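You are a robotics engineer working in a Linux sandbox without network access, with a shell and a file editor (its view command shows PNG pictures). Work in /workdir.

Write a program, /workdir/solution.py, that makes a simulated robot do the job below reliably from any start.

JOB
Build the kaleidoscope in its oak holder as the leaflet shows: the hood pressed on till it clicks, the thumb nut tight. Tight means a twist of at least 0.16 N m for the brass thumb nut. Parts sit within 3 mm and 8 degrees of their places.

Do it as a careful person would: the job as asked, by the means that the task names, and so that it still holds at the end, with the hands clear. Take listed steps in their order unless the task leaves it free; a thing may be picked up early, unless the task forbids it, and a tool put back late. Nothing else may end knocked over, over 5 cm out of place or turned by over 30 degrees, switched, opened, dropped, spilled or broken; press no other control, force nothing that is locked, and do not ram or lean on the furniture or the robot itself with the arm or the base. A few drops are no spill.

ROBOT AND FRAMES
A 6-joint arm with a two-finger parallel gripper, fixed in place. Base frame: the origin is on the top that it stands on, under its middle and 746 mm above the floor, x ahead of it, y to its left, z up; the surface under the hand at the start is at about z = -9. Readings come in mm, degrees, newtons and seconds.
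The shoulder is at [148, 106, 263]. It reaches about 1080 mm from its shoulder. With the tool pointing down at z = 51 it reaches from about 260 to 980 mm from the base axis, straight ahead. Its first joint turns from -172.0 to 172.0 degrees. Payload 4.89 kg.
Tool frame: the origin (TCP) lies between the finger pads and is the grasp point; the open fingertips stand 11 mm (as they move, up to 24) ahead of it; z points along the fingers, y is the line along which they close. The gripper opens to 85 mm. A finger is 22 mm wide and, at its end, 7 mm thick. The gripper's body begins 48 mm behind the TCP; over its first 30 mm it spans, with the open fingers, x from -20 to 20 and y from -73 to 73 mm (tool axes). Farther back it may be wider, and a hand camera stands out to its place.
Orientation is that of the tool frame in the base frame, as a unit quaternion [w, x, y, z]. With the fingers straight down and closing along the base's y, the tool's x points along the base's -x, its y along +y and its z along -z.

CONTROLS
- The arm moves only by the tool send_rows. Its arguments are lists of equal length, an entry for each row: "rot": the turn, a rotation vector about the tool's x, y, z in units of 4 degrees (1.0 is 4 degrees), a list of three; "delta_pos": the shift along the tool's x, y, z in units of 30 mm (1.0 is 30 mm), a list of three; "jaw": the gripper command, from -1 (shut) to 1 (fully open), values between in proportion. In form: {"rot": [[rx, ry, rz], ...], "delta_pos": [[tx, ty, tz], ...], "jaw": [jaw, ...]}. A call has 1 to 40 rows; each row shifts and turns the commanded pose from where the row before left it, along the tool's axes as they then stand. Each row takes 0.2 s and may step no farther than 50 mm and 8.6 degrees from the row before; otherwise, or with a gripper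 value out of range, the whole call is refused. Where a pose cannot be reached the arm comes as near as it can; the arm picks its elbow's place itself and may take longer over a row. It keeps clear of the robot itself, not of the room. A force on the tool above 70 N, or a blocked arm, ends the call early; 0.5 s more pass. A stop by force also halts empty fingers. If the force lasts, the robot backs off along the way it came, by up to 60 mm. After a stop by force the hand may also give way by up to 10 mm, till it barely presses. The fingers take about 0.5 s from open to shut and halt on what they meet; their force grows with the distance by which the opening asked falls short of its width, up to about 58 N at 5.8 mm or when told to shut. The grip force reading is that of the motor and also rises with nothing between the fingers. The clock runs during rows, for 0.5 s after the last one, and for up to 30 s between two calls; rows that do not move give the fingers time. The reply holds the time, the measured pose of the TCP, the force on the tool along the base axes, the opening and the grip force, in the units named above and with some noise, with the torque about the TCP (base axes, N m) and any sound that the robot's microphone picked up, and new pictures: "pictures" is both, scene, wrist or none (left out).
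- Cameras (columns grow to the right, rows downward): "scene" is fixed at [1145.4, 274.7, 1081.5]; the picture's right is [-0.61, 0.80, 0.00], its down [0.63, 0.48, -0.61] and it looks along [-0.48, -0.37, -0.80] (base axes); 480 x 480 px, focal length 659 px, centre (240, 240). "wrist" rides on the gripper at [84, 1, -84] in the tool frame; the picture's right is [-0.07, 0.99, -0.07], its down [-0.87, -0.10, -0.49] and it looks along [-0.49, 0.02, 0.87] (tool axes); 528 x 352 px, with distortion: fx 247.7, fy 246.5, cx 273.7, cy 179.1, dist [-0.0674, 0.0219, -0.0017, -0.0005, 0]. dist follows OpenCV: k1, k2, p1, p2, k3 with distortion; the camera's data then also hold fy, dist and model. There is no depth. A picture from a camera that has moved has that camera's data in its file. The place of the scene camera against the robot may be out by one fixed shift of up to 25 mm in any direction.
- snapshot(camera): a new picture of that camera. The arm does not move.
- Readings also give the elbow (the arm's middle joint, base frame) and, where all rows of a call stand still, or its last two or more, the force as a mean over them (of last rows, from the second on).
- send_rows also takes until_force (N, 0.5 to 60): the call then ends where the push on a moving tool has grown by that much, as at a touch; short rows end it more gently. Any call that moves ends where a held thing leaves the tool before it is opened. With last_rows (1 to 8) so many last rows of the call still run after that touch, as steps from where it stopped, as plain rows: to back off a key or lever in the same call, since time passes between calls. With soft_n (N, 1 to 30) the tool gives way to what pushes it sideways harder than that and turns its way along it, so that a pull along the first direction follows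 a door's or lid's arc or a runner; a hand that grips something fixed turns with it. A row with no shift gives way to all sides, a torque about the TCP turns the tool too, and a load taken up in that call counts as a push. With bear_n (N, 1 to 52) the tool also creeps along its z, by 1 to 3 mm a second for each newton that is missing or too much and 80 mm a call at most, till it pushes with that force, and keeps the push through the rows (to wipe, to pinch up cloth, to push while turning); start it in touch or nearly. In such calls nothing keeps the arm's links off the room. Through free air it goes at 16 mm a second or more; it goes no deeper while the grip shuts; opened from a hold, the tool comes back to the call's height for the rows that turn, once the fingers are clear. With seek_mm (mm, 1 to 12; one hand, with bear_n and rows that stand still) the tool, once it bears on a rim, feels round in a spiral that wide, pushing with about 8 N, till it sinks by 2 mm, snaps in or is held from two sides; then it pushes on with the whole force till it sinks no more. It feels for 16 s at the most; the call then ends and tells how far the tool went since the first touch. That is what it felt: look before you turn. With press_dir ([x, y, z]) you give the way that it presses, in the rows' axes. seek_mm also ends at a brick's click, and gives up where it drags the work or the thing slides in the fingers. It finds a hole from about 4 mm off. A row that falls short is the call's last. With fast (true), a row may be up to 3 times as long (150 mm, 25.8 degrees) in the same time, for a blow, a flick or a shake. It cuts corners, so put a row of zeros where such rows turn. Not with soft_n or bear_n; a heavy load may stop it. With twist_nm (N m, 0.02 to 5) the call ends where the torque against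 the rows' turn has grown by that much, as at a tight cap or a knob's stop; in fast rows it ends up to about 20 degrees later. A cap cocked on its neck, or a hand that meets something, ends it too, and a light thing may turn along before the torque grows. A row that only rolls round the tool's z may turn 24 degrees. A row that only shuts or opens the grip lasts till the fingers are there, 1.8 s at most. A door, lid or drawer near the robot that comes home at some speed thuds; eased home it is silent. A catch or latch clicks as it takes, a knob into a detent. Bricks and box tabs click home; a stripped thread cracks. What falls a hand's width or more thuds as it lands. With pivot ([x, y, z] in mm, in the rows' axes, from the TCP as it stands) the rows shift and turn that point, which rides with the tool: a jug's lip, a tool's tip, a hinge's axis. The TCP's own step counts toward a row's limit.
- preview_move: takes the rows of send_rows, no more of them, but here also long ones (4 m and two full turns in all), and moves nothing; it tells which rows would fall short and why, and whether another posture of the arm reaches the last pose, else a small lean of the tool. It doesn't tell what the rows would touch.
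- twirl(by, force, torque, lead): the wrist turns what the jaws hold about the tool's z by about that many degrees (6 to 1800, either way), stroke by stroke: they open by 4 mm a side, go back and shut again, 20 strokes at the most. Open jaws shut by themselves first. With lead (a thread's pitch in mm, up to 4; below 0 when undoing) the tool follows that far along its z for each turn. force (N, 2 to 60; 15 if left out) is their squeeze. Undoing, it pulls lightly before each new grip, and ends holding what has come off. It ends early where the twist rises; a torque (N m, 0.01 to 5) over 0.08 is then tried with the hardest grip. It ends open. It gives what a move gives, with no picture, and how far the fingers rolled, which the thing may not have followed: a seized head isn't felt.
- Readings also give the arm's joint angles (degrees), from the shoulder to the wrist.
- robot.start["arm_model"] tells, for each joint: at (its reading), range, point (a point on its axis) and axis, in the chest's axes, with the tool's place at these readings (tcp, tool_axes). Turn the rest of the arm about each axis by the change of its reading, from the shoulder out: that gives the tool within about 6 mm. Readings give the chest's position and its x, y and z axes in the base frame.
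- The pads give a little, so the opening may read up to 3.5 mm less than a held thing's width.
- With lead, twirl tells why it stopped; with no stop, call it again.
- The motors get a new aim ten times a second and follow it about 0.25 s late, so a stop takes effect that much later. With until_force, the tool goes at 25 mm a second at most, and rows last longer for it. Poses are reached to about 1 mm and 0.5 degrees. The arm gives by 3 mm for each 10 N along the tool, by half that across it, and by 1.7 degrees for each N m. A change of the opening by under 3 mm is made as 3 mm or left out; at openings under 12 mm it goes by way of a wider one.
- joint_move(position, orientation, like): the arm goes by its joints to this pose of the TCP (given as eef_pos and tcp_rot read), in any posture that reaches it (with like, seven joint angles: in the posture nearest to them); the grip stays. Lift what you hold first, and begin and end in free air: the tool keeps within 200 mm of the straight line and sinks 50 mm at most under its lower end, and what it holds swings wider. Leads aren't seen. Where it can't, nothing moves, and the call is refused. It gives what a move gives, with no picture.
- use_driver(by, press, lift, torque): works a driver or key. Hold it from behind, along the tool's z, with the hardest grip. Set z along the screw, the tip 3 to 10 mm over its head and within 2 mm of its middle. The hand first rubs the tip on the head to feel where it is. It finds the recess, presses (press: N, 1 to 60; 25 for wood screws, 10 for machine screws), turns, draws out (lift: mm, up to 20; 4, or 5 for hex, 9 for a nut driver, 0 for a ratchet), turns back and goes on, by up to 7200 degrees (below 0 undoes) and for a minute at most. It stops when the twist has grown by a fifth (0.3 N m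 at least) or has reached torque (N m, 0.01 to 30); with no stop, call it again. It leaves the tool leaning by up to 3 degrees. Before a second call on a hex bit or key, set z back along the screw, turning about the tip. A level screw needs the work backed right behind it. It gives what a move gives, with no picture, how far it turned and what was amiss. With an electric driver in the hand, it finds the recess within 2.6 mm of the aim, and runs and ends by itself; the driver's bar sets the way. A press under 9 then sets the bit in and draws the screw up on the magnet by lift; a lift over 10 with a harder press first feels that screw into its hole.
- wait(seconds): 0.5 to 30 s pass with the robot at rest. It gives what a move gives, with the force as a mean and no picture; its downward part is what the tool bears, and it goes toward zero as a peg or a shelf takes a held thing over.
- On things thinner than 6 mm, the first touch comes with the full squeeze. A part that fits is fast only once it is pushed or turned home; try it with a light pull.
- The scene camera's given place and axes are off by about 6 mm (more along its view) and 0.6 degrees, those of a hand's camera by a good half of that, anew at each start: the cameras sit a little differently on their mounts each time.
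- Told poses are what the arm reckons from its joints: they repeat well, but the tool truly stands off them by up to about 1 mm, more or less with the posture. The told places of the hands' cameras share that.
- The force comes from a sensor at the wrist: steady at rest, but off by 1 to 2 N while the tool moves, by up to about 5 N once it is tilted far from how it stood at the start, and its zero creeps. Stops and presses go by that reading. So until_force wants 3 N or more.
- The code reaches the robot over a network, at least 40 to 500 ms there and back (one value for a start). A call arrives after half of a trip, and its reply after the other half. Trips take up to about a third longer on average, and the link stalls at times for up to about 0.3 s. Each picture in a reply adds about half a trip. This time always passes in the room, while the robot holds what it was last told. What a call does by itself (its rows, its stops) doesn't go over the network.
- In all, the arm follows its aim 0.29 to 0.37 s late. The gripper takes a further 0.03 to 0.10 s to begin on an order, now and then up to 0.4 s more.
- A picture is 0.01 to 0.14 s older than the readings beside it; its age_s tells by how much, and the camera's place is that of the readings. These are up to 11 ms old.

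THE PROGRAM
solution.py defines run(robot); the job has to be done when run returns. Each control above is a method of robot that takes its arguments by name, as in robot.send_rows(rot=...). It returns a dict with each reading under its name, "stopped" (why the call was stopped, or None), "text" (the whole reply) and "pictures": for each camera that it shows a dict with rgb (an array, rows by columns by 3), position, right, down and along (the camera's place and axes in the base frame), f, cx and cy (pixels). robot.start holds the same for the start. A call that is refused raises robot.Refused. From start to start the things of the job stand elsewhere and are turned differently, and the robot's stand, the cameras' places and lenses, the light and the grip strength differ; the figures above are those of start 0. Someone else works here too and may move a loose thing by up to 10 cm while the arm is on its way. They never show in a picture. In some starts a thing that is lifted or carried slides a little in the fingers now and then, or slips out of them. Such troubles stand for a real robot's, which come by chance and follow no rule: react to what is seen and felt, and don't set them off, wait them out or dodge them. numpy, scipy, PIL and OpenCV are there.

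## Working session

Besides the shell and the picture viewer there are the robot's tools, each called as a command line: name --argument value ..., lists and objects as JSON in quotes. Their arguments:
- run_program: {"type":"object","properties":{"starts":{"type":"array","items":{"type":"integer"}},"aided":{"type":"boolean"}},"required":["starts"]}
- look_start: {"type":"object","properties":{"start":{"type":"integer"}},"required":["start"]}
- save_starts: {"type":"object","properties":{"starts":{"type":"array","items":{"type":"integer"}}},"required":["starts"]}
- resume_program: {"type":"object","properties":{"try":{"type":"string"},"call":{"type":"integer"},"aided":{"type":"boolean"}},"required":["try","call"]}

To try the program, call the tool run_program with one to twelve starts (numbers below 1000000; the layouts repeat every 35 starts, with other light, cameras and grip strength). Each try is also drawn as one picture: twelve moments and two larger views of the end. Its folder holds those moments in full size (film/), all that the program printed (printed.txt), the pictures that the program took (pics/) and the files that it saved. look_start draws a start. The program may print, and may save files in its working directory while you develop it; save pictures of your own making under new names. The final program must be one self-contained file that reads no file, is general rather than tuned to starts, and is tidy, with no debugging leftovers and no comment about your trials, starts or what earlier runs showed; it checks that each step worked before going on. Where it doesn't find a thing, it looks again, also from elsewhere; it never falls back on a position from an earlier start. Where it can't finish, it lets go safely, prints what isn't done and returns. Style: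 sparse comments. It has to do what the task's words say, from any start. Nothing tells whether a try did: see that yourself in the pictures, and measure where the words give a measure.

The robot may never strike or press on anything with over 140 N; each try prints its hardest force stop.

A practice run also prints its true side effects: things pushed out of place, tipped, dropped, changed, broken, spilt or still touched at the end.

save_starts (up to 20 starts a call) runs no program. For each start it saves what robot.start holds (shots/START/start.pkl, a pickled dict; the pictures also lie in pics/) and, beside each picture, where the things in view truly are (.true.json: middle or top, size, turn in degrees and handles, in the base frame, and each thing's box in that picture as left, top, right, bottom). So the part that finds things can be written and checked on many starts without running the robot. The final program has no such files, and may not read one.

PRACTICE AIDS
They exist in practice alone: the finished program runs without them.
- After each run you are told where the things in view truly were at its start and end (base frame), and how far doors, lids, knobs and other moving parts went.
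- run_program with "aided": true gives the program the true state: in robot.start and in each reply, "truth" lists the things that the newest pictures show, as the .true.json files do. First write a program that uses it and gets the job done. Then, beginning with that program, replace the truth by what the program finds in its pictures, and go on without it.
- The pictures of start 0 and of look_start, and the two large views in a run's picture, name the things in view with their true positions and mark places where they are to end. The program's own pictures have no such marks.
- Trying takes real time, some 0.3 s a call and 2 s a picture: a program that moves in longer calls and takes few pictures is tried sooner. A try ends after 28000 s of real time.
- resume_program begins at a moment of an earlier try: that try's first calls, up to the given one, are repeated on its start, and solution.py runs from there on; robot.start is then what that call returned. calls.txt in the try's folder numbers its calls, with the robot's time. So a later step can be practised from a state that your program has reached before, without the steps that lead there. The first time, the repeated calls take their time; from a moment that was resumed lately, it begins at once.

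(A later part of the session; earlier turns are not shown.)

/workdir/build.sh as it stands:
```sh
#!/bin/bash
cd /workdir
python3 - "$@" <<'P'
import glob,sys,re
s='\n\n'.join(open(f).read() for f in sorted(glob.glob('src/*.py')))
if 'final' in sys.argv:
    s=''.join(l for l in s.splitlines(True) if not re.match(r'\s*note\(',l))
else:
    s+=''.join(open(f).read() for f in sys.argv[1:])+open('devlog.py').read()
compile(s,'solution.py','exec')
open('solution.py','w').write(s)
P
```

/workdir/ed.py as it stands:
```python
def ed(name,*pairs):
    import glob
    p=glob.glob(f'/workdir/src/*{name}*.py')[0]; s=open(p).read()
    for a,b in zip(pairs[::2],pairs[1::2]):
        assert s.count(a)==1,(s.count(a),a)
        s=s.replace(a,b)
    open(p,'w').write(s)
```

```bash
cd /workdir && cat src/00* src/25* src/30* src/40* src/45*
```

```text
"""Builds the kaleidoscope: prism, hood, sleeve, wheel, spacer, wheel, thumb nut."""
import itertools
from contextlib import suppress
from dataclasses import dataclass, replace
from functools import cached_property

import cv2
import numpy as np
from scipy import ndimage
from scipy.optimize import least_squares
from scipy.sparse import coo_matrix
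from scipy.sparse.csgraph import connected_components
from scipy.spatial import cKDTree
from scipy.spatial.transform import Rotation

UP = np.array([0.0, 0.0, 1.0])
PIXEL = 0.5


def unit(v):
    return v / np.linalg.norm(v, axis=-1, keepdims=True)


def level(degrees):
    a = np.radians(degrees)
    return np.stack([np.cos(a), np.sin(a), np.zeros_like(a)], -1)


def bearing(v):
    return np.degrees(np.arctan2(v[1], v[0]))


def wrap(angle, period=360.0):
    return (angle + period / 2) % period - period / 2


def turn(degrees):
    return cv2.Rodrigues(np.radians(np.asarray(degrees, float)))[0]


def ramp(x, zero, one):
    return np.clip((x - zero) / (one - zero), 0, 1)


def apart(a, b):
    return np.linalg.norm(a[..., :2] - b[..., :2], axis=-1)
# ---------------------------------------------------------------- the kit's proportions
# Each model has its origin in the middle of its top face. Width and height are measured on the barrel.

RIM_HEIGHT, AXLE_X, AXLE_TOP, AXLE_FOOT = 144.2, 30.4, 71.0, -16.0
BARREL = [Block(triangle(15.6), -90, -22, side=BLUE),
          Block(triangle(15.6), -22, 0, top=BLUE),
          Block(triangle(13.1), 0, 0, top=ANY),
          Block(triangle(18.6, 2.5), -19, -12),
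          Block(rectangle(17, 38, 7.5), -20, AXLE_FOOT, top=BRASS),
          Block(circle(2.72, AXLE_X), AXLE_FOOT, AXLE_TOP - 1.5, top=ANY, side=ANY)]
AXLE_END = [Block(circle(2.72), -11, -1.5, top=ANY, side=ANY)]
HOLDER = [Block(rectangle(-56, 41, 48), -RIM_HEIGHT, -134), Block(rectangle(-12, 12, 70), -RIM_HEIGHT, -135),
          Block(triangle(24, 8), -134, -90)]


def bore(height):
    return [Block(circle(3.03), 0, 0, top=DARK), Block(circle(3.03), -height, -height, bottom=DARK)]


def plain(outline, height, cue, hollow=False):
    return Block(outline, -height, 0, cue, cue, cue, creases=True, hollow=hollow)


def wheel(cue):
    return [Block(circle(9.87), -12.7, 0, BRASS, creases=True), *bore(16.5),
            Block(circle(47.1), -12.7, -12.7, cue), Block(circle(50), -16.5, -12.8)]


@dataclass(eq=False)
class Part:
    name: str
    blocks: list  # the first is the one to grip
    tint: str
    patch: np.ndarray  # points that show the tint when it stands
    flank: np.ndarray = None  # and when it lies on its side
    bite: float = 0.0  # how far down from the top the pads reach
    seat: float = 0.0  # height of its top over the barrel's rim when it is in place
    short: float = 3.0  # how far short of that it may be when it is first put on
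    steady: float = 0.0  # the lean from which it still drops onto its foot
    reversible: bool = False
    angular: bool = False

    @property
    def height(self):
        return -min(b.z0 for b in self.blocks)

    @property
    def is_wheel(self):
        return self.flank is None

    @property
    def tilts(self):
        return [0] if self.is_wheel else [0, 90] if self.reversible else [0, 90, 180]

    def marks(self, body):
        return body.world(self.flank if body.lying and not self.is_wheel else self.patch)


PRISM = Part("mirror prism",
             [Block(triangle(11.55), -140.1, 0), Block(triangle(9.22), 0, 0, top=DARK),
              Block(triangle(11.78), -36.9, -21.7, DARK, DARK, DARK, solid=False),
              Block(triangle(11.78), -120.7, -105.8, DARK, DARK, DARK, solid=False)],
             "black", flat(0, circle(6)), flat(-29.3, triangle(9, 6)),
             bite=13.0, seat=10.2, short=6.0, reversible=True, angular=True)
HOOD = Part("hood",
            [plain(triangle(19.08, 4.9), 21.6, BRASS, hollow=True), Block(triangle(16.9, 3), -21.6, -21.6, bottom=ANY),
             Block(triangle(10.9, 2), 0, 0, top=PALE), Block(triangle(10.9, 2), -3, -3, bottom=PALE)],
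            "brass", flat(0, triangle(15, 4), triangle(15, 18)), flat(-11, triangle(15, 4)),
            bite=14.0, seat=13.8, short=6.3, steady=36, angular=True)
SLEEVE = Part("sleeve", [plain(circle(7.65), 31.7, SHADED_BRASS), *bore(31.7)],
              "brass", flat(0, circle(5.4)), np.vstack([flat(z, circle(4)) for z in (-4, -28)]),
              bite=9.0, seat=16.0, short=11.0, steady=10, reversible=True)
BLUE_WHEEL = Part("blue wheel", wheel(BLUE), "cool", flat(-12.7, circle(20), circle(40)), bite=10.5, seat=32.5)
SPACER = Part("spacer", [plain(circle(8.74), 9.1, DARK), *bore(9.1)],
              "black", flat(0, circle(6)), flat(-4.5, circle(6)), bite=7.2, seat=41.7, steady=36, reversible=True)
RED_WHEEL = Part("red wheel", wheel(BRASS), "warm", flat(-12.7, circle(20), circle(40)), bite=10.5, seat=58.2)
NUT = Part("thumb nut", [plain(circle(13.45), 10.1, BRASS), *bore(14.5),
                         Block(circle(6.8), -14.5, -10.1, side=ANY, bottom=ANY, creases=True)],
           "brass", flat(0, circle(6), circle(11)), flat(-5, circle(10)), bite=9.5, seat=73.4, short=8.5, steady=10)
ORDER = PRISM, HOOD, SLEEVE, BLUE_WHEEL, SPACER, RED_WHEEL, NUT
# ---------------------------------------------------------------- the hand's shape

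def tip_depth(opening):
    """How far the fingertips stand ahead of the TCP."""
    return np.sqrt(57.5 ** 2 - (opening / 2 - 5.5) ** 2) - 33.0


def hand_hulls(opening):
    """Convex pieces of the gripper as rows of (half width, y, z) in the tool frame."""
    y, z = opening / 2, tip_depth(opening)
    finger = [[(11, y, z), (11, y + 8, z), (11, y + 13, z - 20), (11, y, z - 38), (11, y + 15, z - 38)],
              [(19.5, y, z - 38), (19.5, y + 14, z - 37), (14, y + 32, z - 45), (14, 70, z - 85),
               (19.5, 40, -75), (19.5, 3, -75)]]
    palm = [(20, -30, -50), (20, 30, -50), (36, -35, -72), (36, 35, -72)]
    return [np.array(piece) * [1, side, 1] for piece in finger for side in (1, -1)] + [np.array(palm)]


def mask_hand(view, place, axes, opening, margin):
    hand = np.zeros_like(view.clear)
    for hull in hand_hulls(opening):
        corners = np.vstack([hull, hull * [-1, 1, 1]])
        corners = np.vstack([corners + margin * way * e for e in np.eye(3) for way in (1, -1)])
        outline = cv2.convexHull(np.clip(view.project(place + corners @ axes.T), -3000, 3000).astype(np.int32))
        cv2.fillConvexPoly(hand, outline, 1)
    hand[[0, -1]] = hand[:, [0, -1]] = 1
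    view.clear = 1 - cv2.dilate(hand, np.ones((3, 3), np.uint8))


def balls_at(centres, radius, wanted):
    """Rows of centre, radius and the room wanted round it."""
    centres = centres.reshape(-1, 3)
    return np.column_stack([centres, np.tile([radius, wanted], (len(centres), 1))])


def hand_balls(opening):
    y, z = opening / 2, tip_depth(opening)
    finger = np.array([(6.5, y + 4, z - 5, 5, 3), (5, y + 6, z - 15, 7, 5), (4, y + 8, z - 28, 9, 7),
                       (7, y + 14, z - 46, 15, 10), (4, y / 2 + 32, z - 64, 19, 12), (4, 40, -68, 25, 15)])
    body = np.array([(0, 0, -78, 33, 15), (0, 0, -105, 41, 20), (0, 0, -140, 42, 20), (0, 0, -175, 42, 20),
                     (0, 0, -210, 42, 20), (90, 0, -96, 27, 20), (58, 0, -112, 22, 20),
                     (-44, 12, -103, 21, 12), (-44, -12, -103, 21, 12)])
    return np.vstack([finger * [i, j, 1, 1, 1] for i in (1, -1) for j in (1, -1)] + [body])
# ---------------------------------------------------------------- the arm

class Trouble(Exception):
    """A step did not go as planned."""


class Missing(Trouble):
    """A thing is nowhere to be seen."""


@dataclass
class Pose:
    """The TCP's place; the hand camera looks toward the heading, and pitch swings the fingers that way."""
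    place: np.ndarray
    heading: float
    pitch: float = 0.0

    @cached_property
    def axes(self):
        return turn([0, 0, self.heading]) @ turn([0, 180 - self.pitch, 0])

    def shifted(self, by):
        return replace(self, place=self.place + by)

    def at_height(self, z):
        return self.shifted((z - self.place[2]) * UP)


def along(poses, step):
    """The poses on the way through these, at most a step or eight degrees apart."""
    for a, b in zip(poses, poses[1:]):
        shift, swing, tilt = b.place - a.place, b.heading - a.heading, b.pitch - a.pitch
        count = int(np.ceil(max(np.linalg.norm(shift) / step, np.hypot(swing, tilt) / 8, b is poses[-1])))
        for share in np.linspace(0, 1, count + 1)[1:]:
            yield Pose(a.place + share * shift, a.heading + share * swing, a.pitch + share * tilt)


class Linkage:
    def __init__(self, start):
        model = start["arm_model"]
        points, axes, tcp = (np.array(model[k], float) for k in ("point", "axis", "tcp"))
        self.hand = (tcp - points[5]) @ axes[6]
        wrist = tcp - self.hand * axes[6]
        self.shoulder = points[0] + start["chest position"]
        self.offset = (wrist - points[0]) @ axes[1]
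        links = np.diff([points[1], points[3], points[4], wrist], axis=0)
        self.upper, self.fore, self.neck = np.linalg.norm(np.cross(links, axes[1]), axis=1)

    def swing(self, wrist):
        """The first joint's angle, which is also the heading with the last joint at its middle."""
        aside = np.arcsin(np.minimum(self.offset / apart(wrist, self.shoulder), 1))
        return bearing((wrist - self.shoulder).T) - np.degrees(aside)

    def unwound(self, pose):
        middle = self.swing(pose.place)
        return replace(pose, heading=middle + wrap(pose.heading - middle))

    def balls(self, places, axes):
        """For tool poses: how well they lie within the joints' ranges, and balls along wrist and forearm."""
        x, y, z = axes.transpose(2, 0, 1)
        wrist = places - self.hand * z
        across = level(self.swing(wrist) + 90)
        neck = np.cross(across, z)
        knuckle = wrist + self.neck * unit(neck)
        end = knuckle - (self.offset - 7) * across
        line, span = unit(end - self.shoulder), np.linalg.norm(end - self.shoulder, axis=1, keepdims=True)
        roll = np.degrees(np.arctan2(np.sum(neck * y, 1), np.sum(neck * x, 1)))
        ease = np.min([(self.upper + self.fore - 2 - span[:, 0]) / 8, (span[:, 0] - 160) / 20, (171 - abs(roll)) / 6,
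                       (apart(wrist, self.shoulder) - self.offset - 60) / 20, (np.linalg.norm(neck, axis=1) - 0.35) * 10])
        foot = (self.upper ** 2 - self.fore ** 2 + span ** 2) / (2 * span)
        elbow = self.shoulder + foot * line + np.sqrt(np.maximum(self.upper ** 2 - foot ** 2, 0)) * np.cross(line, across)
        links = ((wrist - 25 * z, wrist, 2, 45), (wrist, knuckle + 25 * unit(neck), 6, 46), (knuckle, end, 6, 46),
                 (end, elbow, 16, 63))
        return ease, np.vstack([balls_at(np.linspace(a, b, count), radius, 18) for a, b, count, radius in links])


class Arm:
    STILL = [0.0] * 6

    def __init__(self, robot):
        self.robot, self.mount, self.jaws, self.heard = robot, Mount(), 85.0, ""
        self.load = None  # the held part's model in the tool frame
        self.read(robot.start)
        self.eye = (np.array(robot.start["pictures"]["wrist"]["position"]) - self.place) @ self.axes
        self.down = -UP @ self.axes

    def read(self, reply):
        w, x, y, z = reply["tcp_rot"]
        self.place, self.axes = np.array(reply["eef_pos"], float), Rotation.from_quat([x, y, z, w]).as_matrix()
        self.opening, self.squeeze = reply["opening"], reply["grasp_force"]
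        self.stopped = reply["stopped"] or ""
        self.heard += str(reply.get("heard") or "")
        unwound = reply["joint angles"][0] - reply["joint angles"][-1]
        heading = unwound + wrap(bearing(self.axes[:, 1]) - 90 - unwound)
        self.pose = Pose(self.place, heading, bearing([-self.axes[2, 2], self.axes[:, 2] @ level(heading)]))

    def call(self, control, **arguments):
        try:
            self.read(control(**arguments))
        except self.robot.Refused as refusal:
            raise Trouble(f"a call was refused ({refusal})") from refusal

    def send(self, rows, **options):
        """Sends rows of turn (degrees) and shift (mm) in the tool's axes."""
        for first in range(0, len(rows), 40):
            some = np.array(rows[first:first + 40], float)
            self.call(self.robot.send_rows, rot=(some[:, :3] / 4).tolist(), delta_pos=(some[:, 3:] / 30).tolist(),
                      jaw=[self.jaws / 42.5 - 1] * len(some), **options)
            if self.stopped:
                break

    @staticmethod
    def row(start, end):
        return np.r_[Rotation.from_matrix(start.axes.T @ end.axes).as_rotvec(degrees=True),
                     (end.place - start.place) @ start.axes]

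    def go(self, *poses, gently=False):
        for stations in (poses, poses[-1:], poses[-1:]):
            way = [self, self.pose, *along([self.pose, *stations], 20 if gently else 36)]
            self.send([self.row(a, b) for a, b in zip(way, way[1:])] + [self.STILL],
                      **({"until_force": 7} if gently else {}))
            if self.stopped and ("left the tool" not in self.stopped or self.load and not self.holding):
                raise Trouble(self.stopped)
            if np.linalg.norm(self.place - poses[-1].place) < 4:
                return
        raise Trouble("the arm fell short")

    def settle(self, pose):
        """Comes down the last bit in steps that average out the arm's scatter."""
        self.go(pose.shifted(4.5 * UP), gently=True)
        self.down = -UP @ pose.axes
        for n in (1, 2, 3):
            miss = self.row(self, pose.shifted((6 - 1.5 * n) * UP))
            self.send([miss / n + np.r_[0, 0, 0, 1.5 * self.down], self.STILL], until_force=5)
            if self.stopped:
                break

    def sink(self, depth, force=5):
        """Goes straight down, slowly; tells whether it met something."""
        count = int(depth / 1.5) + 1
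        if depth > 0:
            self.send([np.r_[0, 0, 0, self.down * depth / count]] * count, until_force=force)
        return depth > 0 and bool(self.stopped)

    def bear(self, force, **options):
        self.send([self.STILL] * 10, bear_n=force, press_dir=self.down.tolist(), **options)

    def rise(self, by):
        self.send([np.r_[0, 0, 0, -by * self.down], self.STILL])

    def weigh(self):
        reply = self.robot.wait(seconds=0.5)
        return -reply.get("mean force", reply["ft_force"])[2]

    def grip(self, opening):
        self.jaws = float(np.clip(opening, 0, 85))
        self.send([self.STILL] * 3)

    @property
    def holding(self):
        return self.squeeze > 6 and self.opening > self.jaws + 0.5

    @property
    def held(self):
        return self.load.carried_by(self)

    def twirl(self, **options):
        self.call(self.robot.twirl, **options)
        self.jaws = float(np.clip(self.opening, 0, 85))

    def look(self):
        view = View(self.robot.snapshot(camera="wrist")["pictures"]["wrist"], self.mount)
        view.hand = self.place, self.axes, self.opening
        mask_hand(view, *view.hand, 0.5 if self.mount.error.any() else 7.0)
        return view
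# ---------------------------------------------------------------- keeping clear of things

STAND = [Block(rectangle(-150, 150, 170) + [0, -50], 0, 100), Block(circle(78, 60), 100, 330),
         Block(circle(28) + [-80, -180], 100, 800)]


def thinned(points, cell):
    return np.unique(np.round(points / cell), axis=0) * cell


def surface(body, step=4.0):
    points = []
    for block in body.blocks:
        rim = np.vstack([np.linspace(a, b, int(np.linalg.norm(b - a) / step) + 1, endpoint=False)
                         for a, b in zip(block.outline, np.roll(block.outline, -1, 0))])
        points += [flat(z, rim) for z in np.arange(block.z1, block.z0, -step)]
        points += [flat(block.z1, rim + share * (rim.mean(0) - rim)) for share in (0.2, 0.4, 0.6, 0.8)]
    return body.world(np.vstack(points))


class Room:
    """Points on everything that stands about, and ways for the arm between them."""

    def __init__(self, linkage):
        self.linkage, self.table = linkage, 0.0
        self.home = None  # a place in the middle of the arm's reach
        self.things = {}
        self.put("stand", surface(Body(STAND, np.ones(3), np.zeros(3), np.eye(3)), 12))

    def put(self, key, points):
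        self.things[key] = np.reshape(points, (-1, 3))
        self.tree = cKDTree(np.vstack(list(self.things.values())))

    def put_relief(self, key, tops, known):
        """Adds columns under the tops that belong to no known body; tall things may be wider below."""
        for body in known:
            if len(tops):
                own = surface(body)
                tops = tops[(cKDTree(own[:, :2]).query(tops[:, :2])[0] > 14) | (tops[:, 2] > own[:, 2].max() + 25)]
        tops = thinned(tops[cKDTree(tops).query_ball_point(tops, 12, return_length=True) >= 25], 6.0)
        tall = tops[tops[:, 2] > self.table + 125]
        tops = thinned(np.vstack([tops] + [tall + 12 * level(a) - 15 * UP for a in range(0, 360, 60)]), 6.0)
        columns = np.vstack([tops - drop * UP for drop in range(0, 160, 12)])
        self.put(key, thinned(columns[columns[:, 2] > self.table + 6], 6.0))

    def clearance(self, poses, hand):
        """The least share of the wanted room that the arm has at these poses; under zero it collides."""
        places, axes = map(np.array, zip(*[(pose.place, pose.axes) for pose in poses]))
        ease, links = self.linkage.balls(places, axes)
        if ease < -1:
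            return ease
        hands = np.tile(hand, (len(places), 1))
        hands[:, :3] = (places[:, None] + hand[:, :3] @ axes.transpose(0, 2, 1)).reshape(-1, 3)
        balls = np.vstack([links, hands])
        distance = self.tree.query(balls[:, :3], distance_upper_bound=82)[0]
        gap = np.minimum(distance, balls[:, 2] - self.table + 2) - balls[:, 3]
        return min(np.min(gap / np.where(gap > 0, balls[:, 4], 15)), ease, 1.0)

    def way_up(self, pose, hand, height):
        """The clearest of some ways from the pose up to the height, and its clearance."""
        if pose.place[2] > height - 3:
            return self.clearance([pose], hand), [pose]
        enough = 0.85 * self.clearance([pose], hand)
        best = -np.inf, [pose]
        dodges = [(rise, length * level(angle)) for length in (30, 70, 130, 200) for rise in (50, 0)
                  for angle in range(0, 360, 30)]
        for rise, aside in [(0, 0)] + dodges:
            risen = pose.at_height(min(pose.place[2] + rise, height))
            way = [pose, risen, risen.shifted(aside), risen.shifted(aside).at_height(height)]
            best = max(best, (self.clearance(along(way, 12), hand), way), key=lambda option: option[0])
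            if best[0] >= enough:
                break
        return best

    def route(self, start, goal, hand, height):
        """Poses up from the start and across, then poses down to the goal."""
        options = []
        for extra in (0, 40, 80, 120):
            (a, up), (b, down) = (self.way_up(pose, hand, height + extra) for pose in (start, goal))
            for share in (0, 0.25, 0.6, 1):
                over = [p.shifted(share * (self.home - p.place) * [1, 1, 0]) for p in (up[-1], down[-1])]
                over = [p.at_height(max(up[-1].place[2], down[-1].place[2])) for p in over if share] + down[-1:]
                across = self.clearance(along([up[-1], *over], 15), hand)
                options.append((min(b, across, max(a, 0.01)), up[1:] + over, down[-2::-1]))
                if across >= min(a, b, 0.8) - 0.05 and options[-1][0] > 0:
                    return options[-1][1:]
        clearance, there, down = max(options, key=lambda option: option[0])
        note("route", clearance, np.round([a, b, across], 2))
        if clearance < -0.1:
            raise Trouble("there is no clear way")
        return there, down
```

```bash
cd /workdir && cat src/50* src/60* src/65*
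```

```text
# ---------------------------------------------------------------- searching the pictures

class Grid:
    """A square of level cells round a place."""

    def __init__(self, middle, half, cell):
        self.cell = cell
        steps = np.arange(-half, half + 1, cell)
        self.points = np.stack(np.meshgrid(middle[0] + steps, middle[1] + steps, [0.0]), -1)[:, :, 0]

    def tint(self, views, name, z, doubt=0.5):
        """The share of the views in which each cell, at this height, shows the material."""
        total = count = 0.0
        for view in views:
            pixels = view.project(self.points + z * UP)
            seen = view.sees(pixels)
            total, count = total + sample(view.tint(name), pixels) * seen, count + seen
        return total / (count + doubt)

    def disc(self, values, radius):
        steps = np.arange(-int(radius / self.cell) - 1, int(radius / self.cell) + 2)
        kernel = np.clip(radius / self.cell + 0.5 - np.hypot(*np.meshgrid(steps, steps)), 0, 1)
        return cv2.filter2D(values, -1, kernel / kernel.sum())

    def spot(self, values, radius, gap):
        """How much the values within the radius stand out from those round about."""
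        inner, outer = radius + gap, radius + gap + 8
        around = (self.disc(values, outer) * outer ** 2 - self.disc(values, inner) * inner ** 2)
        return self.disc(values, radius) - 0.8 * around / (outer ** 2 - inner ** 2)

    def peaks(self, score, least, count, spacing):
        tops = (score >= ndimage.maximum_filter(score, 2 * int(spacing / self.cell) + 1)) & (score > least)
        return self.points[tops][np.argsort(-score[tops])[:count]]


def barrel_places(views, middle, half):
    """Places with a blue column standing on oak, the likeliest first."""
    grid = Grid(middle, half, 5.0)
    blue = np.mean([grid.tint(views, "blue", z) for z in (55, 70, 85, 100, 115)], 0)
    oak = np.mean([grid.tint(views, "oak", z) for z in (0, 10)], 0)
    return grid.peaks(grid.disc(blue, 14) * grid.disc(oak, 45), 0.01, 4, 60)


def fit_barrel(views, near):
    """Tries the barrel's model in all turns and at several heights round a place."""
    grid = Grid(near, 60, 2.0)
    guesses = []
    for z in range(105, 175, 8):
        blue = grid.tint(views, "blue", z)
        size = (z + 5) / RIM_HEIGHT
        for place in grid.peaks(grid.spot(blue, 20, 6), 0.0, 1, 20):
            outlines = [Body(BARREL[:4], np.array([1, 1, size]), place + z * UP, turn([0, 0, yaw]))
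                        for yaw in range(0, 120, 20)]
            guesses.append(max(outlines, key=lambda b: tint_share(views, "blue", b.world(level(
                np.arange(60.0, 360, 120)[:, None]) * np.arange(17, 28, 3.0)[:, None]))))
    tube = max((fit(b, views, [6, 6, 8, 0, 0, 10, 6, 0], (6, 4, 3, 2)) for b in guesses),
               key=lambda b: b.match, default=None)
    if tube is None:
        return None
    tube.scale[2] = (tube.place[2] + 5) / RIM_HEIGHT
    axle = [[AXLE_X, 0, z] for z in range(0, 66, 4)]
    barrel = max((replace(tube, blocks=BARREL, axes=turn([0, 0, tube.yaw + k])) for k in (0, 120, 240)),
                 key=lambda b: tint_share(views, "brass", b.world(axle)))
    return fit(barrel, views, [3, 3, 3, 0, 0, 3, 3, 4], (4, 3, 2))


def tint_share(views, name, points):
    pixels = [view.project(points) for view in views]
    values = np.concatenate([sample(v.tint(name), p)[v.sees(p)] for v, p in zip(views, pixels)])
    return values.mean() if len(values) else 0.0


def lies(part, tilt, scale, floor):
    """The part's model resting on the floor with this tilt, its colour over the origin, in every turn."""
    if tilt == 90:
        yaws = range(0, 360, 15) if part.angular else range(0, 180 if part.reversible else 360, 30)
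    else:
        yaws = range(0, 120, 20) if part.angular else [0]
    bodies = [Body(part.blocks, scale, np.zeros(3), turn([0, 0, yaw]) @ turn([0, tilt, 0])) for yaw in yaws]
    return [b.shifted(np.r_[-part.marks(b).mean(0)[:2], floor - b.foot]) for b in bodies]


def sightings(part, tilt, views, middle, half, scale, floor, others):
    """Fits of the part's model, wherever its colour shows round a place."""
    grid = Grid(middle, half, 2.0)
    guesses = lies(part, tilt, scale, floor)
    marks = part.marks(guesses[0])
    radius, outer = (np.linalg.norm(points[:, :2], axis=1).max() for points in (marks, guesses[0].corners))
    tint = grid.tint(views, part.tint, marks[:, 2].mean())
    for place in grid.peaks(grid.spot(tint, radius, min(outer - radius + 3, 20)), 0.1, 12, 14):
        near = [v for v in views if v.sees(v.project(place + marks[:1]))[0]]
        if near:
            shares = [tint_share(near, part.tint, part.marks(g) + place) for g in guesses]
            spread = [5, 5, 1, 0, 0, 10 * (len(guesses) > 1), 0, 0]
            fits = [fit(g.shifted(place), near, spread, (5,), others)
                    for g, share in zip(guesses, shares) if share >= 0.6 * max(shares)]
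            yield best(fit(b, near, spread, (4, 3, 2), others) for b in sorted(fits, key=lambda b: -b.match)[:3])


def tumbled(part, views, middle, half, heights, scale, others):
    """Fits in any attitude, wherever a lump of the part's colour shows in space."""
    grid, model = Grid(middle, half, 3.0), Body(part.blocks, scale, np.zeros(3), np.eye(3))
    radius = 0.55 * np.linalg.norm(model.corners - model.middle, axis=1).max()
    lumps = ndimage.gaussian_filter1d([grid.spot(grid.tint(views, part.tint, z), radius, radius) for z in heights], 1, 0)
    grid.points[..., 2] = heights[lumps.argmax(0)]
    spread = [6, 6, 6, 15, 15, 15, 0, 0]
    for place in grid.peaks(lumps.max(0), 0.35, 5, 20):
        guesses = [replace(model, place=place - axes @ model.middle, axes=axes)
                   for axes in Rotation.random(200 if part.angular else 40, 0).as_matrix()]
        fits = sorted((fit(guess, views, spread, (12, 8), others) for guess in guesses), key=lambda b: -b.match)
        yield best(fit(b, views, spread, (8, 6, 4, 3, 2), others) for b in fits[:12])


def relief(views, middle, half, table):
    """Points above the table on which the views agree, found by sweeping a level plane upward."""
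    grid = Grid(middle, half, 2.0)
    size = grid.points.shape[:2]
    coarse = cv2.resize(grid.points, (66, 66), interpolation=cv2.INTER_LINEAR)
    details = []
    for view in views:
        grey = np.log(view.image.mean(2) + 12)
        detail = cv2.GaussianBlur(grey, (0, 0), 1.0) - cv2.GaussianBlur(grey, (0, 0), 3.0)
        detail /= np.sqrt(cv2.GaussianBlur(detail ** 2, (0, 0), 3.0) + 0.012 ** 2)
        clear = cv2.erode(view.clear, np.ones((9, 9), np.uint8)).astype(np.float32)
        details.append(np.dstack([detail * clear, clear]))
    best, height = np.zeros(size), np.zeros(size)
    for z in table + np.arange(0, 330, 3.0):
        total, power, count = np.zeros((3, *size), np.float32)
        for view, detail in zip(views, details):
            if view.place[2] > z + 70:
                pixels = cv2.resize(view.project(coarse + z * UP).astype(np.float32), size)
                seen, clear = cv2.split(cv2.remap(detail, pixels, None, cv2.INTER_LINEAR))
                total, power, count = total + seen, power + seen * seen, count + clear
        score = cv2.blur((total * total - power) / (count * np.maximum(count - 1, 0) + 6), (7, 7))
        height[score > best] = z
        best = np.maximum(best, score)
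    return (grid.points + height[..., None] * UP)[(best > 0.3) & (height > table + 8)]
# ---------------------------------------------------------------- moving about and looking round

LOOKOUT = 340.0


class Bench:
    """What is known of the workplace."""

    def __init__(self, robot):
        self.robot, self.arm = robot, Arm(robot)
        self.linkage = Linkage(robot.start)
        self.room = Room(self.linkage)
        self.cruise = 290.0
        self.barrel = self.holder = None
        self.loose, self.last_seen = {}, {}
        self.built, self.overview, self.decoys, self.on_table = [], [], [], []

    @property
    def tip(self):
        return self.barrel.world([AXLE_X, 0, AXLE_TOP])

    def seated(self, part):
        """The part's model at its place in the kaleidoscope."""
        return replace(self.barrel, blocks=part.blocks, place=self.barrel.world([AXLE_X * (not part.angular), 0, part.seat]))

    @property
    def fixed(self):
        return [self.barrel, self.holder, *map(self.seated, self.built)]

    @property
    def bodies(self):
        return [*self.fixed, *self.loose.values()]

    def hand(self):
        balls = hand_balls(self.arm.opening)
        if self.arm.load is None:
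            return balls
        points = thinned(surface(self.arm.load), 8.0)
        return np.vstack([balls, np.column_stack([points, np.tile([0, 6], (len(points), 1))])])

    def round_the_barrel(self, way):
        """Bends the last stretch, so that what is carried does not pass over the axle."""
        start, end = way[-2:]
        nearest = min(along([start, end], 10), key=lambda pose: apart(pose.place, self.tip))
        gap = apart(nearest.place, self.tip)
        bend = nearest.shifted((90 - gap) * level(bearing(nearest.place - self.tip)))
        needed = gap + 8 < min(apart(start.place, self.tip), apart(end.place, self.tip), 80) and apart(start.place, end.place) > 90
        free = needed and self.room.clearance(along([start, bend, end], 15), self.hand()) > 0.5
        return way[1:-1] + [bend] * int(free) + [end]

    def travel(self, goal):
        arm, goal = self.arm, self.linkage.unwound(goal)
        hanging = 0 if arm.load is None else arm.place[2] - arm.held.foot - 24
        there, down = self.room.route(arm.pose, goal, self.hand(), self.cruise + max(hanging, 0))
        if arm.load is not None:
            there = self.round_the_barrel([arm.pose, *there])
        arm.go(*there, gently=self.room.clearance(along([arm.pose, *there], 20), self.hand()) < 0.4)
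        if down:
            arm.go(*down, gently=True)

    def view(self, target, heading, back, side=0.0, height=LOOKOUT):
        """A picture of the target, with the camera as near to the wanted side of it as the arm allows."""
        wanted = target - back * level(heading) + side * level(heading + 90)
        for share in np.linspace(0, 1, 25):
            eye = wanted + share * (self.room.home - target) + share ** 4 * (target - wanted)
            middle = self.linkage.swing(eye)
            facing = middle + np.clip(wrap(heading - middle), -150, 150)
            pitch = np.clip(bearing([height + 95 - target[2], (target - eye) @ level(facing)]) - 17, -35, 30)
            pose = Pose(eye, facing, pitch)
            pose = pose.shifted(-pose.axes @ self.arm.eye).at_height(height)
            if self.room.clearance([pose, pose.shifted(15 * UP)], self.hand()) > 0.8:
                break
        with suppress(Trouble):
            self.travel(pose)
        return self.arm.look()

    def circle_round(self, target, height, way=1):
        middle = self.linkage.swing(target)
        rise = height + 95 - target[2]
        return [self.view(target, middle + way * angle, rise * np.tan(np.radians(slant)), height=height)
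                for angle, slant in zip(range(-135, 136, 45), (17, 30, 17, -5, 36, 8, 17))]

    def ring(self, radius, count):
        middle = self.linkage.swing(self.barrel.place)
        centre = self.barrel.place * [1, 1, 0]
        return [self.view(centre + radius * level(heading), heading, radius * 0.45)
                for heading in middle + 180 - (np.arange(count) + 0.5) * 360 / count]

    def calibrate(self, views):
        calibrate(views, self.arm.mount)
        for view in views:
            mask_hand(view, *view.hand, 1.0)

    def find_barrel(self):
        views = []
        for _ in range(2):
            scene = View(self.robot.snapshot(camera="scene")["pictures"]["scene"], Mount())
            middle = scene.on_plane([scene.centre], 0)[0]
            for place in [*barrel_places([scene], middle, 500)[:2], middle]:
                self.room.home = self.linkage.shoulder + 560 * level(bearing(place - self.linkage.shoulder))
                above = self.circle_round(place + 150 * UP, self.cruise)
                views += above
                self.calibrate(views)
                for near in barrel_places(above, place, 250):
                    barrel = fit_barrel(above, near)
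                    note("barrel", barrel and (barrel.place, barrel.scale, barrel.match))
                    if barrel and barrel.match > 0.5:
                        self.set_barrel(barrel, above)
                        return views
        raise Trouble("the barrel was not found")

    def set_barrel(self, barrel, views):
        self.barrel = fit(barrel, views, [3, 3, 3, 0, 0, 3, 3, 4])
        note("fine", self.barrel.place, self.barrel.scale, self.barrel.yaw, self.barrel.match)
        self.holder = replace(self.barrel, blocks=HOLDER)
        self.cruise = max(self.tip[2], 185) + 42
        self.room.table = self.holder.foot
        self.map_barrel()

    def map_barrel(self):
        self.room.put("barrel", np.vstack([surface(body) for body in self.fixed]))

    def survey(self):
        self.arm.grip(85)
        views = self.find_barrel()
        views += self.ring(240, 8)
        close = self.circle_round((self.barrel.place + self.tip) / 2, self.cruise)
        views += close
        self.calibrate(views)
        self.set_barrel(self.barrel, close)
        for part in ORDER:
            self.spot(part, views, self.barrel.place, 480)
        self.on_table = np.vstack([self.barrel.place + 200 * level(np.arange(0.0, 360, 60)),
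                                   *(body.place for body in self.loose.values())]) * [1, 1, 0]
        if len(self.loose) > 2:
            note("table", self.room.table, np.array([body.foot for body in self.loose.values()]))
            self.room.table = np.median([body.foot for body in self.loose.values()])
        self.room.put_relief("all round", relief(views, self.barrel.place, 520, self.room.table), self.bodies)

    def forget(self, part):
        self.loose.pop(part, None)
        self.room.put(part, [])

    def remember(self, part, body):
        self.loose[part], self.last_seen[part] = body, body.middle
        self.room.put(part, surface(body))

    def candidates(self, part, views, middle, half, tilts):
        """Sightings on the table, the holder or what is built; with no tilts given, caught anywhere in any attitude."""
        scale, fixed = self.barrel.scale, self.fixed
        floors = [(middle, half, self.room.table)]
        if self.built and apart(middle, self.tip) < half + 50:
            below = self.seated(self.built[-1])
            floors += [(below.place, 56, self.built[-1].marks(below)[:, 2].mean()),
                       (self.holder.place, 60, self.holder.world([0, 0, HOLDER[0].z1])[2])]
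        if tilts is None:
            found = tumbled(part, views, middle, min(half, 130), np.arange(self.room.table, self.tip[2] + 20, 6), scale, fixed)
        else:
            found = [body for (near, reach, floor), tilt in itertools.product(floors, tilts)
                     for body in sightings(part, tilt, views, near, reach, scale, floor, fixed)]
        for body in found:
            if tint_share(views, part.tint, part.marks(body)) > 0.25 and body.foot > self.room.table - 4:
                shown, whole = (sum(len(visible_edges(body, v, others)[0]) for v in views) for others in (fixed, ()))
                yield body.doubted(max(0.75 - shown / (whole + 1), 0) * (0.7 if tilts else 1.2))

    def doubt(self, part, body):
        """Sightings count for less on other things, and where a closer look showed nothing."""
        crowded = any(apart(body.middle, b.middle) < apart(b.corners, b.middle).max() for b in self.bodies)
        return 0.1 * crowded + 0.2 * sum(
            other is part and apart(body.middle, decoy.middle) < 12 and abs(body.middle[2] - decoy.middle[2]) < 3
            for other, decoy in self.decoys)

    def spot(self, part, views, middle, half):
        self.forget(part)
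        found = []
        for tilts, enough, doubt in (([0], 1, 0), (part.tilts[1:], 0.75, 0), (None, 0.68, 0.1)):
            if not found or best(found).match < enough:
                found += [b.doubted(doubt + self.doubt(part, b)) for b in self.candidates(part, views, middle, half, tilts)]
        body = best(found)
        note("spot", part.name, body and (body.middle, round(body.match, 2), body.axes[:, 2]))
        if body is None or body.match < (0.4 if apart(body.middle, middle) < 5 else 0.48):
            return None
        self.remember(part, body)
        return body

    def refine(self, body, near, far=()):
        """The best fit to near views: resting as it is, else raised or leaning on something."""
        options = [fit(body, near, [3, 3, 0.3, 0, 0, 3, 0, 0], others=self.bodies)]
        for lean, doubt in ((0, 0.08), (7, 0.14)):
            free = fit(body, [*near, *far], [4, 4, 6, lean, lean, 3, 0, 0], (8, 6, 4, 2.5, 2), self.fixed)
            if free.foot > self.room.table - 2.5:
                options.append(fit(free, near, [2, 2, 0.5, 0, 0, 2, 0, 0], (3, 2), self.fixed).doubted(doubt))
        return best(options)

    def look_closer(self, part):
        """Looks at where the part was last seen, and maps what stands round it."""
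        for again in range(4):
            near = self.last_seen[part] * [1, 1, 0]
            middle = self.linkage.swing(near)
            self.overview = [self.view(near + 50 * UP, middle + angle, 15, side)
                             for angle, side in zip((-60, -60, 0, 0, 60, 60), (75, -75, -75, 75, 75, -75))]
            body = self.spot(part, self.overview, near, 260 if again < 3 else 34)
            if body is None:
                return None
            if apart(body.middle, near) < 50:
                self.room.put_relief("near by", relief(self.overview, near, 260, self.room.table), self.bodies)
                return body
        return None

    def map_afresh(self, near):
        """Views from far apart clear away what only seemed to stand there."""
        middle = self.linkage.swing(near)
        views = self.overview[::2] + [self.view(near + 50 * UP, middle - side / 3, abs(side), side / 2, self.cruise + 30)
                                      for side in (-200, -120, 0, 120, 200)]
        old = self.room.things["all round"]
        self.room.put("all round", old[apart(old, near) > 130])
        self.room.put_relief("near by", relief(views, near, 260, self.room.table), self.bodies)

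    def find(self, part):
        self.arm.grip(85)
        body = self.look_closer(part) if part in self.last_seen else None
        views = []
        for radius, count in ((200, 8), (430, 12)):
            if body is None:
                views += self.ring(radius, count) + self.circle_round(self.barrel.place, LOOKOUT)
                if self.spot(part, views, self.barrel.place, radius + 250):
                    body = self.look_closer(part)
        if body is None:
            raise Missing(f"the {part.name} was not found")
        return body
# ---------------------------------------------------------------- ways to hold a part

@dataclass
class Hold:
    pose: Pose
    width: float
    cost: float
    swing: float = None  # change of pitch with which the part is set down again; None if it can be fitted as it is
    skims: bool = False


def gripped_outline(held):
    return held.world(flat(0, held.blocks[0].outline))


def centred(body, pose):
    """The pose with the part midway between the pads, and the part's width there."""
    across = gripped_outline(body.seen_from(pose))[:, 1]
    return pose.shifted((across.max() + across.min()) / 2 * pose.axes[:, 1]), np.ptp(across)


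def upright_pitch(held):
    """The hand's pitch at which the held part stands upright."""
    return bearing(-held.axes[[2, 0], 2])


def face_side(held):
    """Which finger, 1 or -1 along the tool's y, lies on a face of a three-sided part."""
    return np.sign(np.cos(np.radians(3 * bearing(held.axes[1]))))


def headings(part, body):
    """Headings in which the pads meet the part squarely, each with a cost for what is amiss."""
    for heading in (bearing(body.axes[:, 2]) + np.array([0, 180]) if body.lying
                    else body.yaw + 90 + np.arange(0, 360, 60 if part.angular else 15)):
        yield heading, 4 * abs(body.axes[:, 2] @ level(heading + 90))


def standing_holds(part, body):
    """Holds in which the pads reach the part's bite down its sides."""
    up = body.axes[:, 2]
    for (heading, askew), pitch in itertools.product(headings(part, body),
                                                     (0, 10, -10, 18, -18, 26, -26, 34, -34, -43, -52, -60)):
        pose, width = centred(body, Pose(body.world([0, 0, -part.bite]), heading, pitch))
        x, _, z = pose.axes.T
        slant = upright_pitch(body.seen_from(pose))
        edge = np.clip(slant / 4, -6, 6)
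        pose = pose.shifted((11 - abs(edge)) * abs(x @ up) * up - edge * x - tip_depth(width - 2) * z)
        ready = pitch == 0 and up[2] > np.cos(np.radians(2))
        yield Hold(pose, width, askew + 0.5 * (not ready) + 0.01 * abs(slant), None if ready else slant - pitch)


def pad_place(held, pitches, width, skim):
    """Where the pads' front edge holds most of the part and clears the table in both pitches; and how much."""
    x, z = np.mgrid[-40:41, -25:26].reshape(2, -1) * 1.0
    outline = gripped_outline(held)
    contact = outline[outline[:, 1] > outline[:, 1].max() - 0.8].mean(0)
    line = contact - np.arange(0.5, -held.blocks[0].z0 * held.scale[2])[:, None] * held.axes[:, 2]
    inside = np.minimum(11 - np.abs(line[:, :1] - x), z - line[:, 2:])
    hold = ramp(inside, -3 * skim, 3 - 3 * skim).sum(0)
    palm = hand_balls(width)
    palm = palm[palm[:, 2] < -50] - [0, 0, tip_depth(width), 0, 0]
    for pitch, gap in zip(pitches, (-0.5 if skim else 1.5, 1.0)):
        up = Pose(UP, 0, pitch).axes[2]
        lowest = min(-11 * abs(up[0]) - gap, np.min(palm[:, :3] @ up - palm[:, 3] - 0.7 * palm[:, 4]))
        hold *= x * up[0] + z * up[2] + lowest > (held.corners @ up).min()
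    k = np.argmax(hold - 0.05 * np.hypot(x, z - 6))
    return np.array([x[k], 0, z[k]]), hold[k]


def swings(part, body, pose):
    """Changes of pitch that turn a fallen part a quarter toward upright, each with a cost."""
    goals = [0, 180] if part.reversible else [0]
    for goal, short in itertools.product(goals, {0, part.steady / 2, part.steady}) if body.lying else ((90, 0), (-90, 0)):
        swing = wrap(upright_pitch(body.seen_from(pose)) + goal - pose.pitch)
        yield swing - np.sign(swing) * short, 0.2 * short / (part.steady + 1)


def righting_holds(part, body):
    skims = body.lying and part.angular
    for (heading, askew), pitch in itertools.product(headings(part, body),
                                                     [0] if skims else (36, 28, 20, 0, -20, -36, -54, -60)):
        pose, width = centred(body, Pose(body.middle, heading, pitch))
        for swing, cost in swings(part, body, pose):
            if -95 < pitch + swing < 40:
                place, length = pad_place(body.seen_from(pose), (pitch, pitch + swing), width, skims)
                if length > 2:
                    yield Hold(pose.shifted(pose.axes @ (place - tip_depth(width - 2) * UP)), width,
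                               askew + cost + 0.08 * max(8 - length, 0), swing, skims)


def carrying_holds(part, body):
    """Holds that are good enough to take a fallen part to a better place."""
    for heading, pitch in itertools.product(bearing(body.axes[:, 1]) + np.arange(0, 360, 15),
                                            (0, 18, -18, 26, -26, 34, -34, -45)):
        pose = Pose(body.middle, heading, pitch)
        x, y, z = pose.axes.T
        across = (body.corners - pose.place) @ y
        width, depth = np.ptp(across), min((pose.place[2] - body.foot - 1.5 - 11 * abs(x[2])) / -z[2], 6)
        if width < 60 and not (part.angular and body.lying and abs(y @ body.axes[:, 2]) < 0.65):
            yield Hold(pose.shifted((across.min() + width / 2) * y + (depth - tip_depth(width - 2)) * z), width,
                       0.8 + 0.004 * abs(pitch) + (0.02 if part.angular else 0.005) * width, 0.0)
```

```bash
cd /workdir && python3 - <<'P'
from ed import ed
ed('job','HEAVIEST_PART = 1.9','HEAVIEST_PART = 2.7','self.room.table + 4.5:','self.room.table + 5.5:')
P
./build.sh && cat ev.sh && ls runs | tail -3
```

```text
#!/bin/bash
# ev.sh RUN [pattern]: notable events per start
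for d in runs/$1_start*; do echo "--- $d"; awk -v pat="${2:-TROUBLE|FELL|SEEK|MISSING|SLID|twirl}" '/^# =====/{p=$3} /^#/ && $0~pat {sub(/^# /,""); sub(/stopped in row [0-9]+: /,""); sub(/; the commanded pose is now the measured one/,""); print n,p,substr($0,1,130)} /^[0-9]/{n=$1}' $d/trace.txt; done
025_start82
026_start84
027_start82
```

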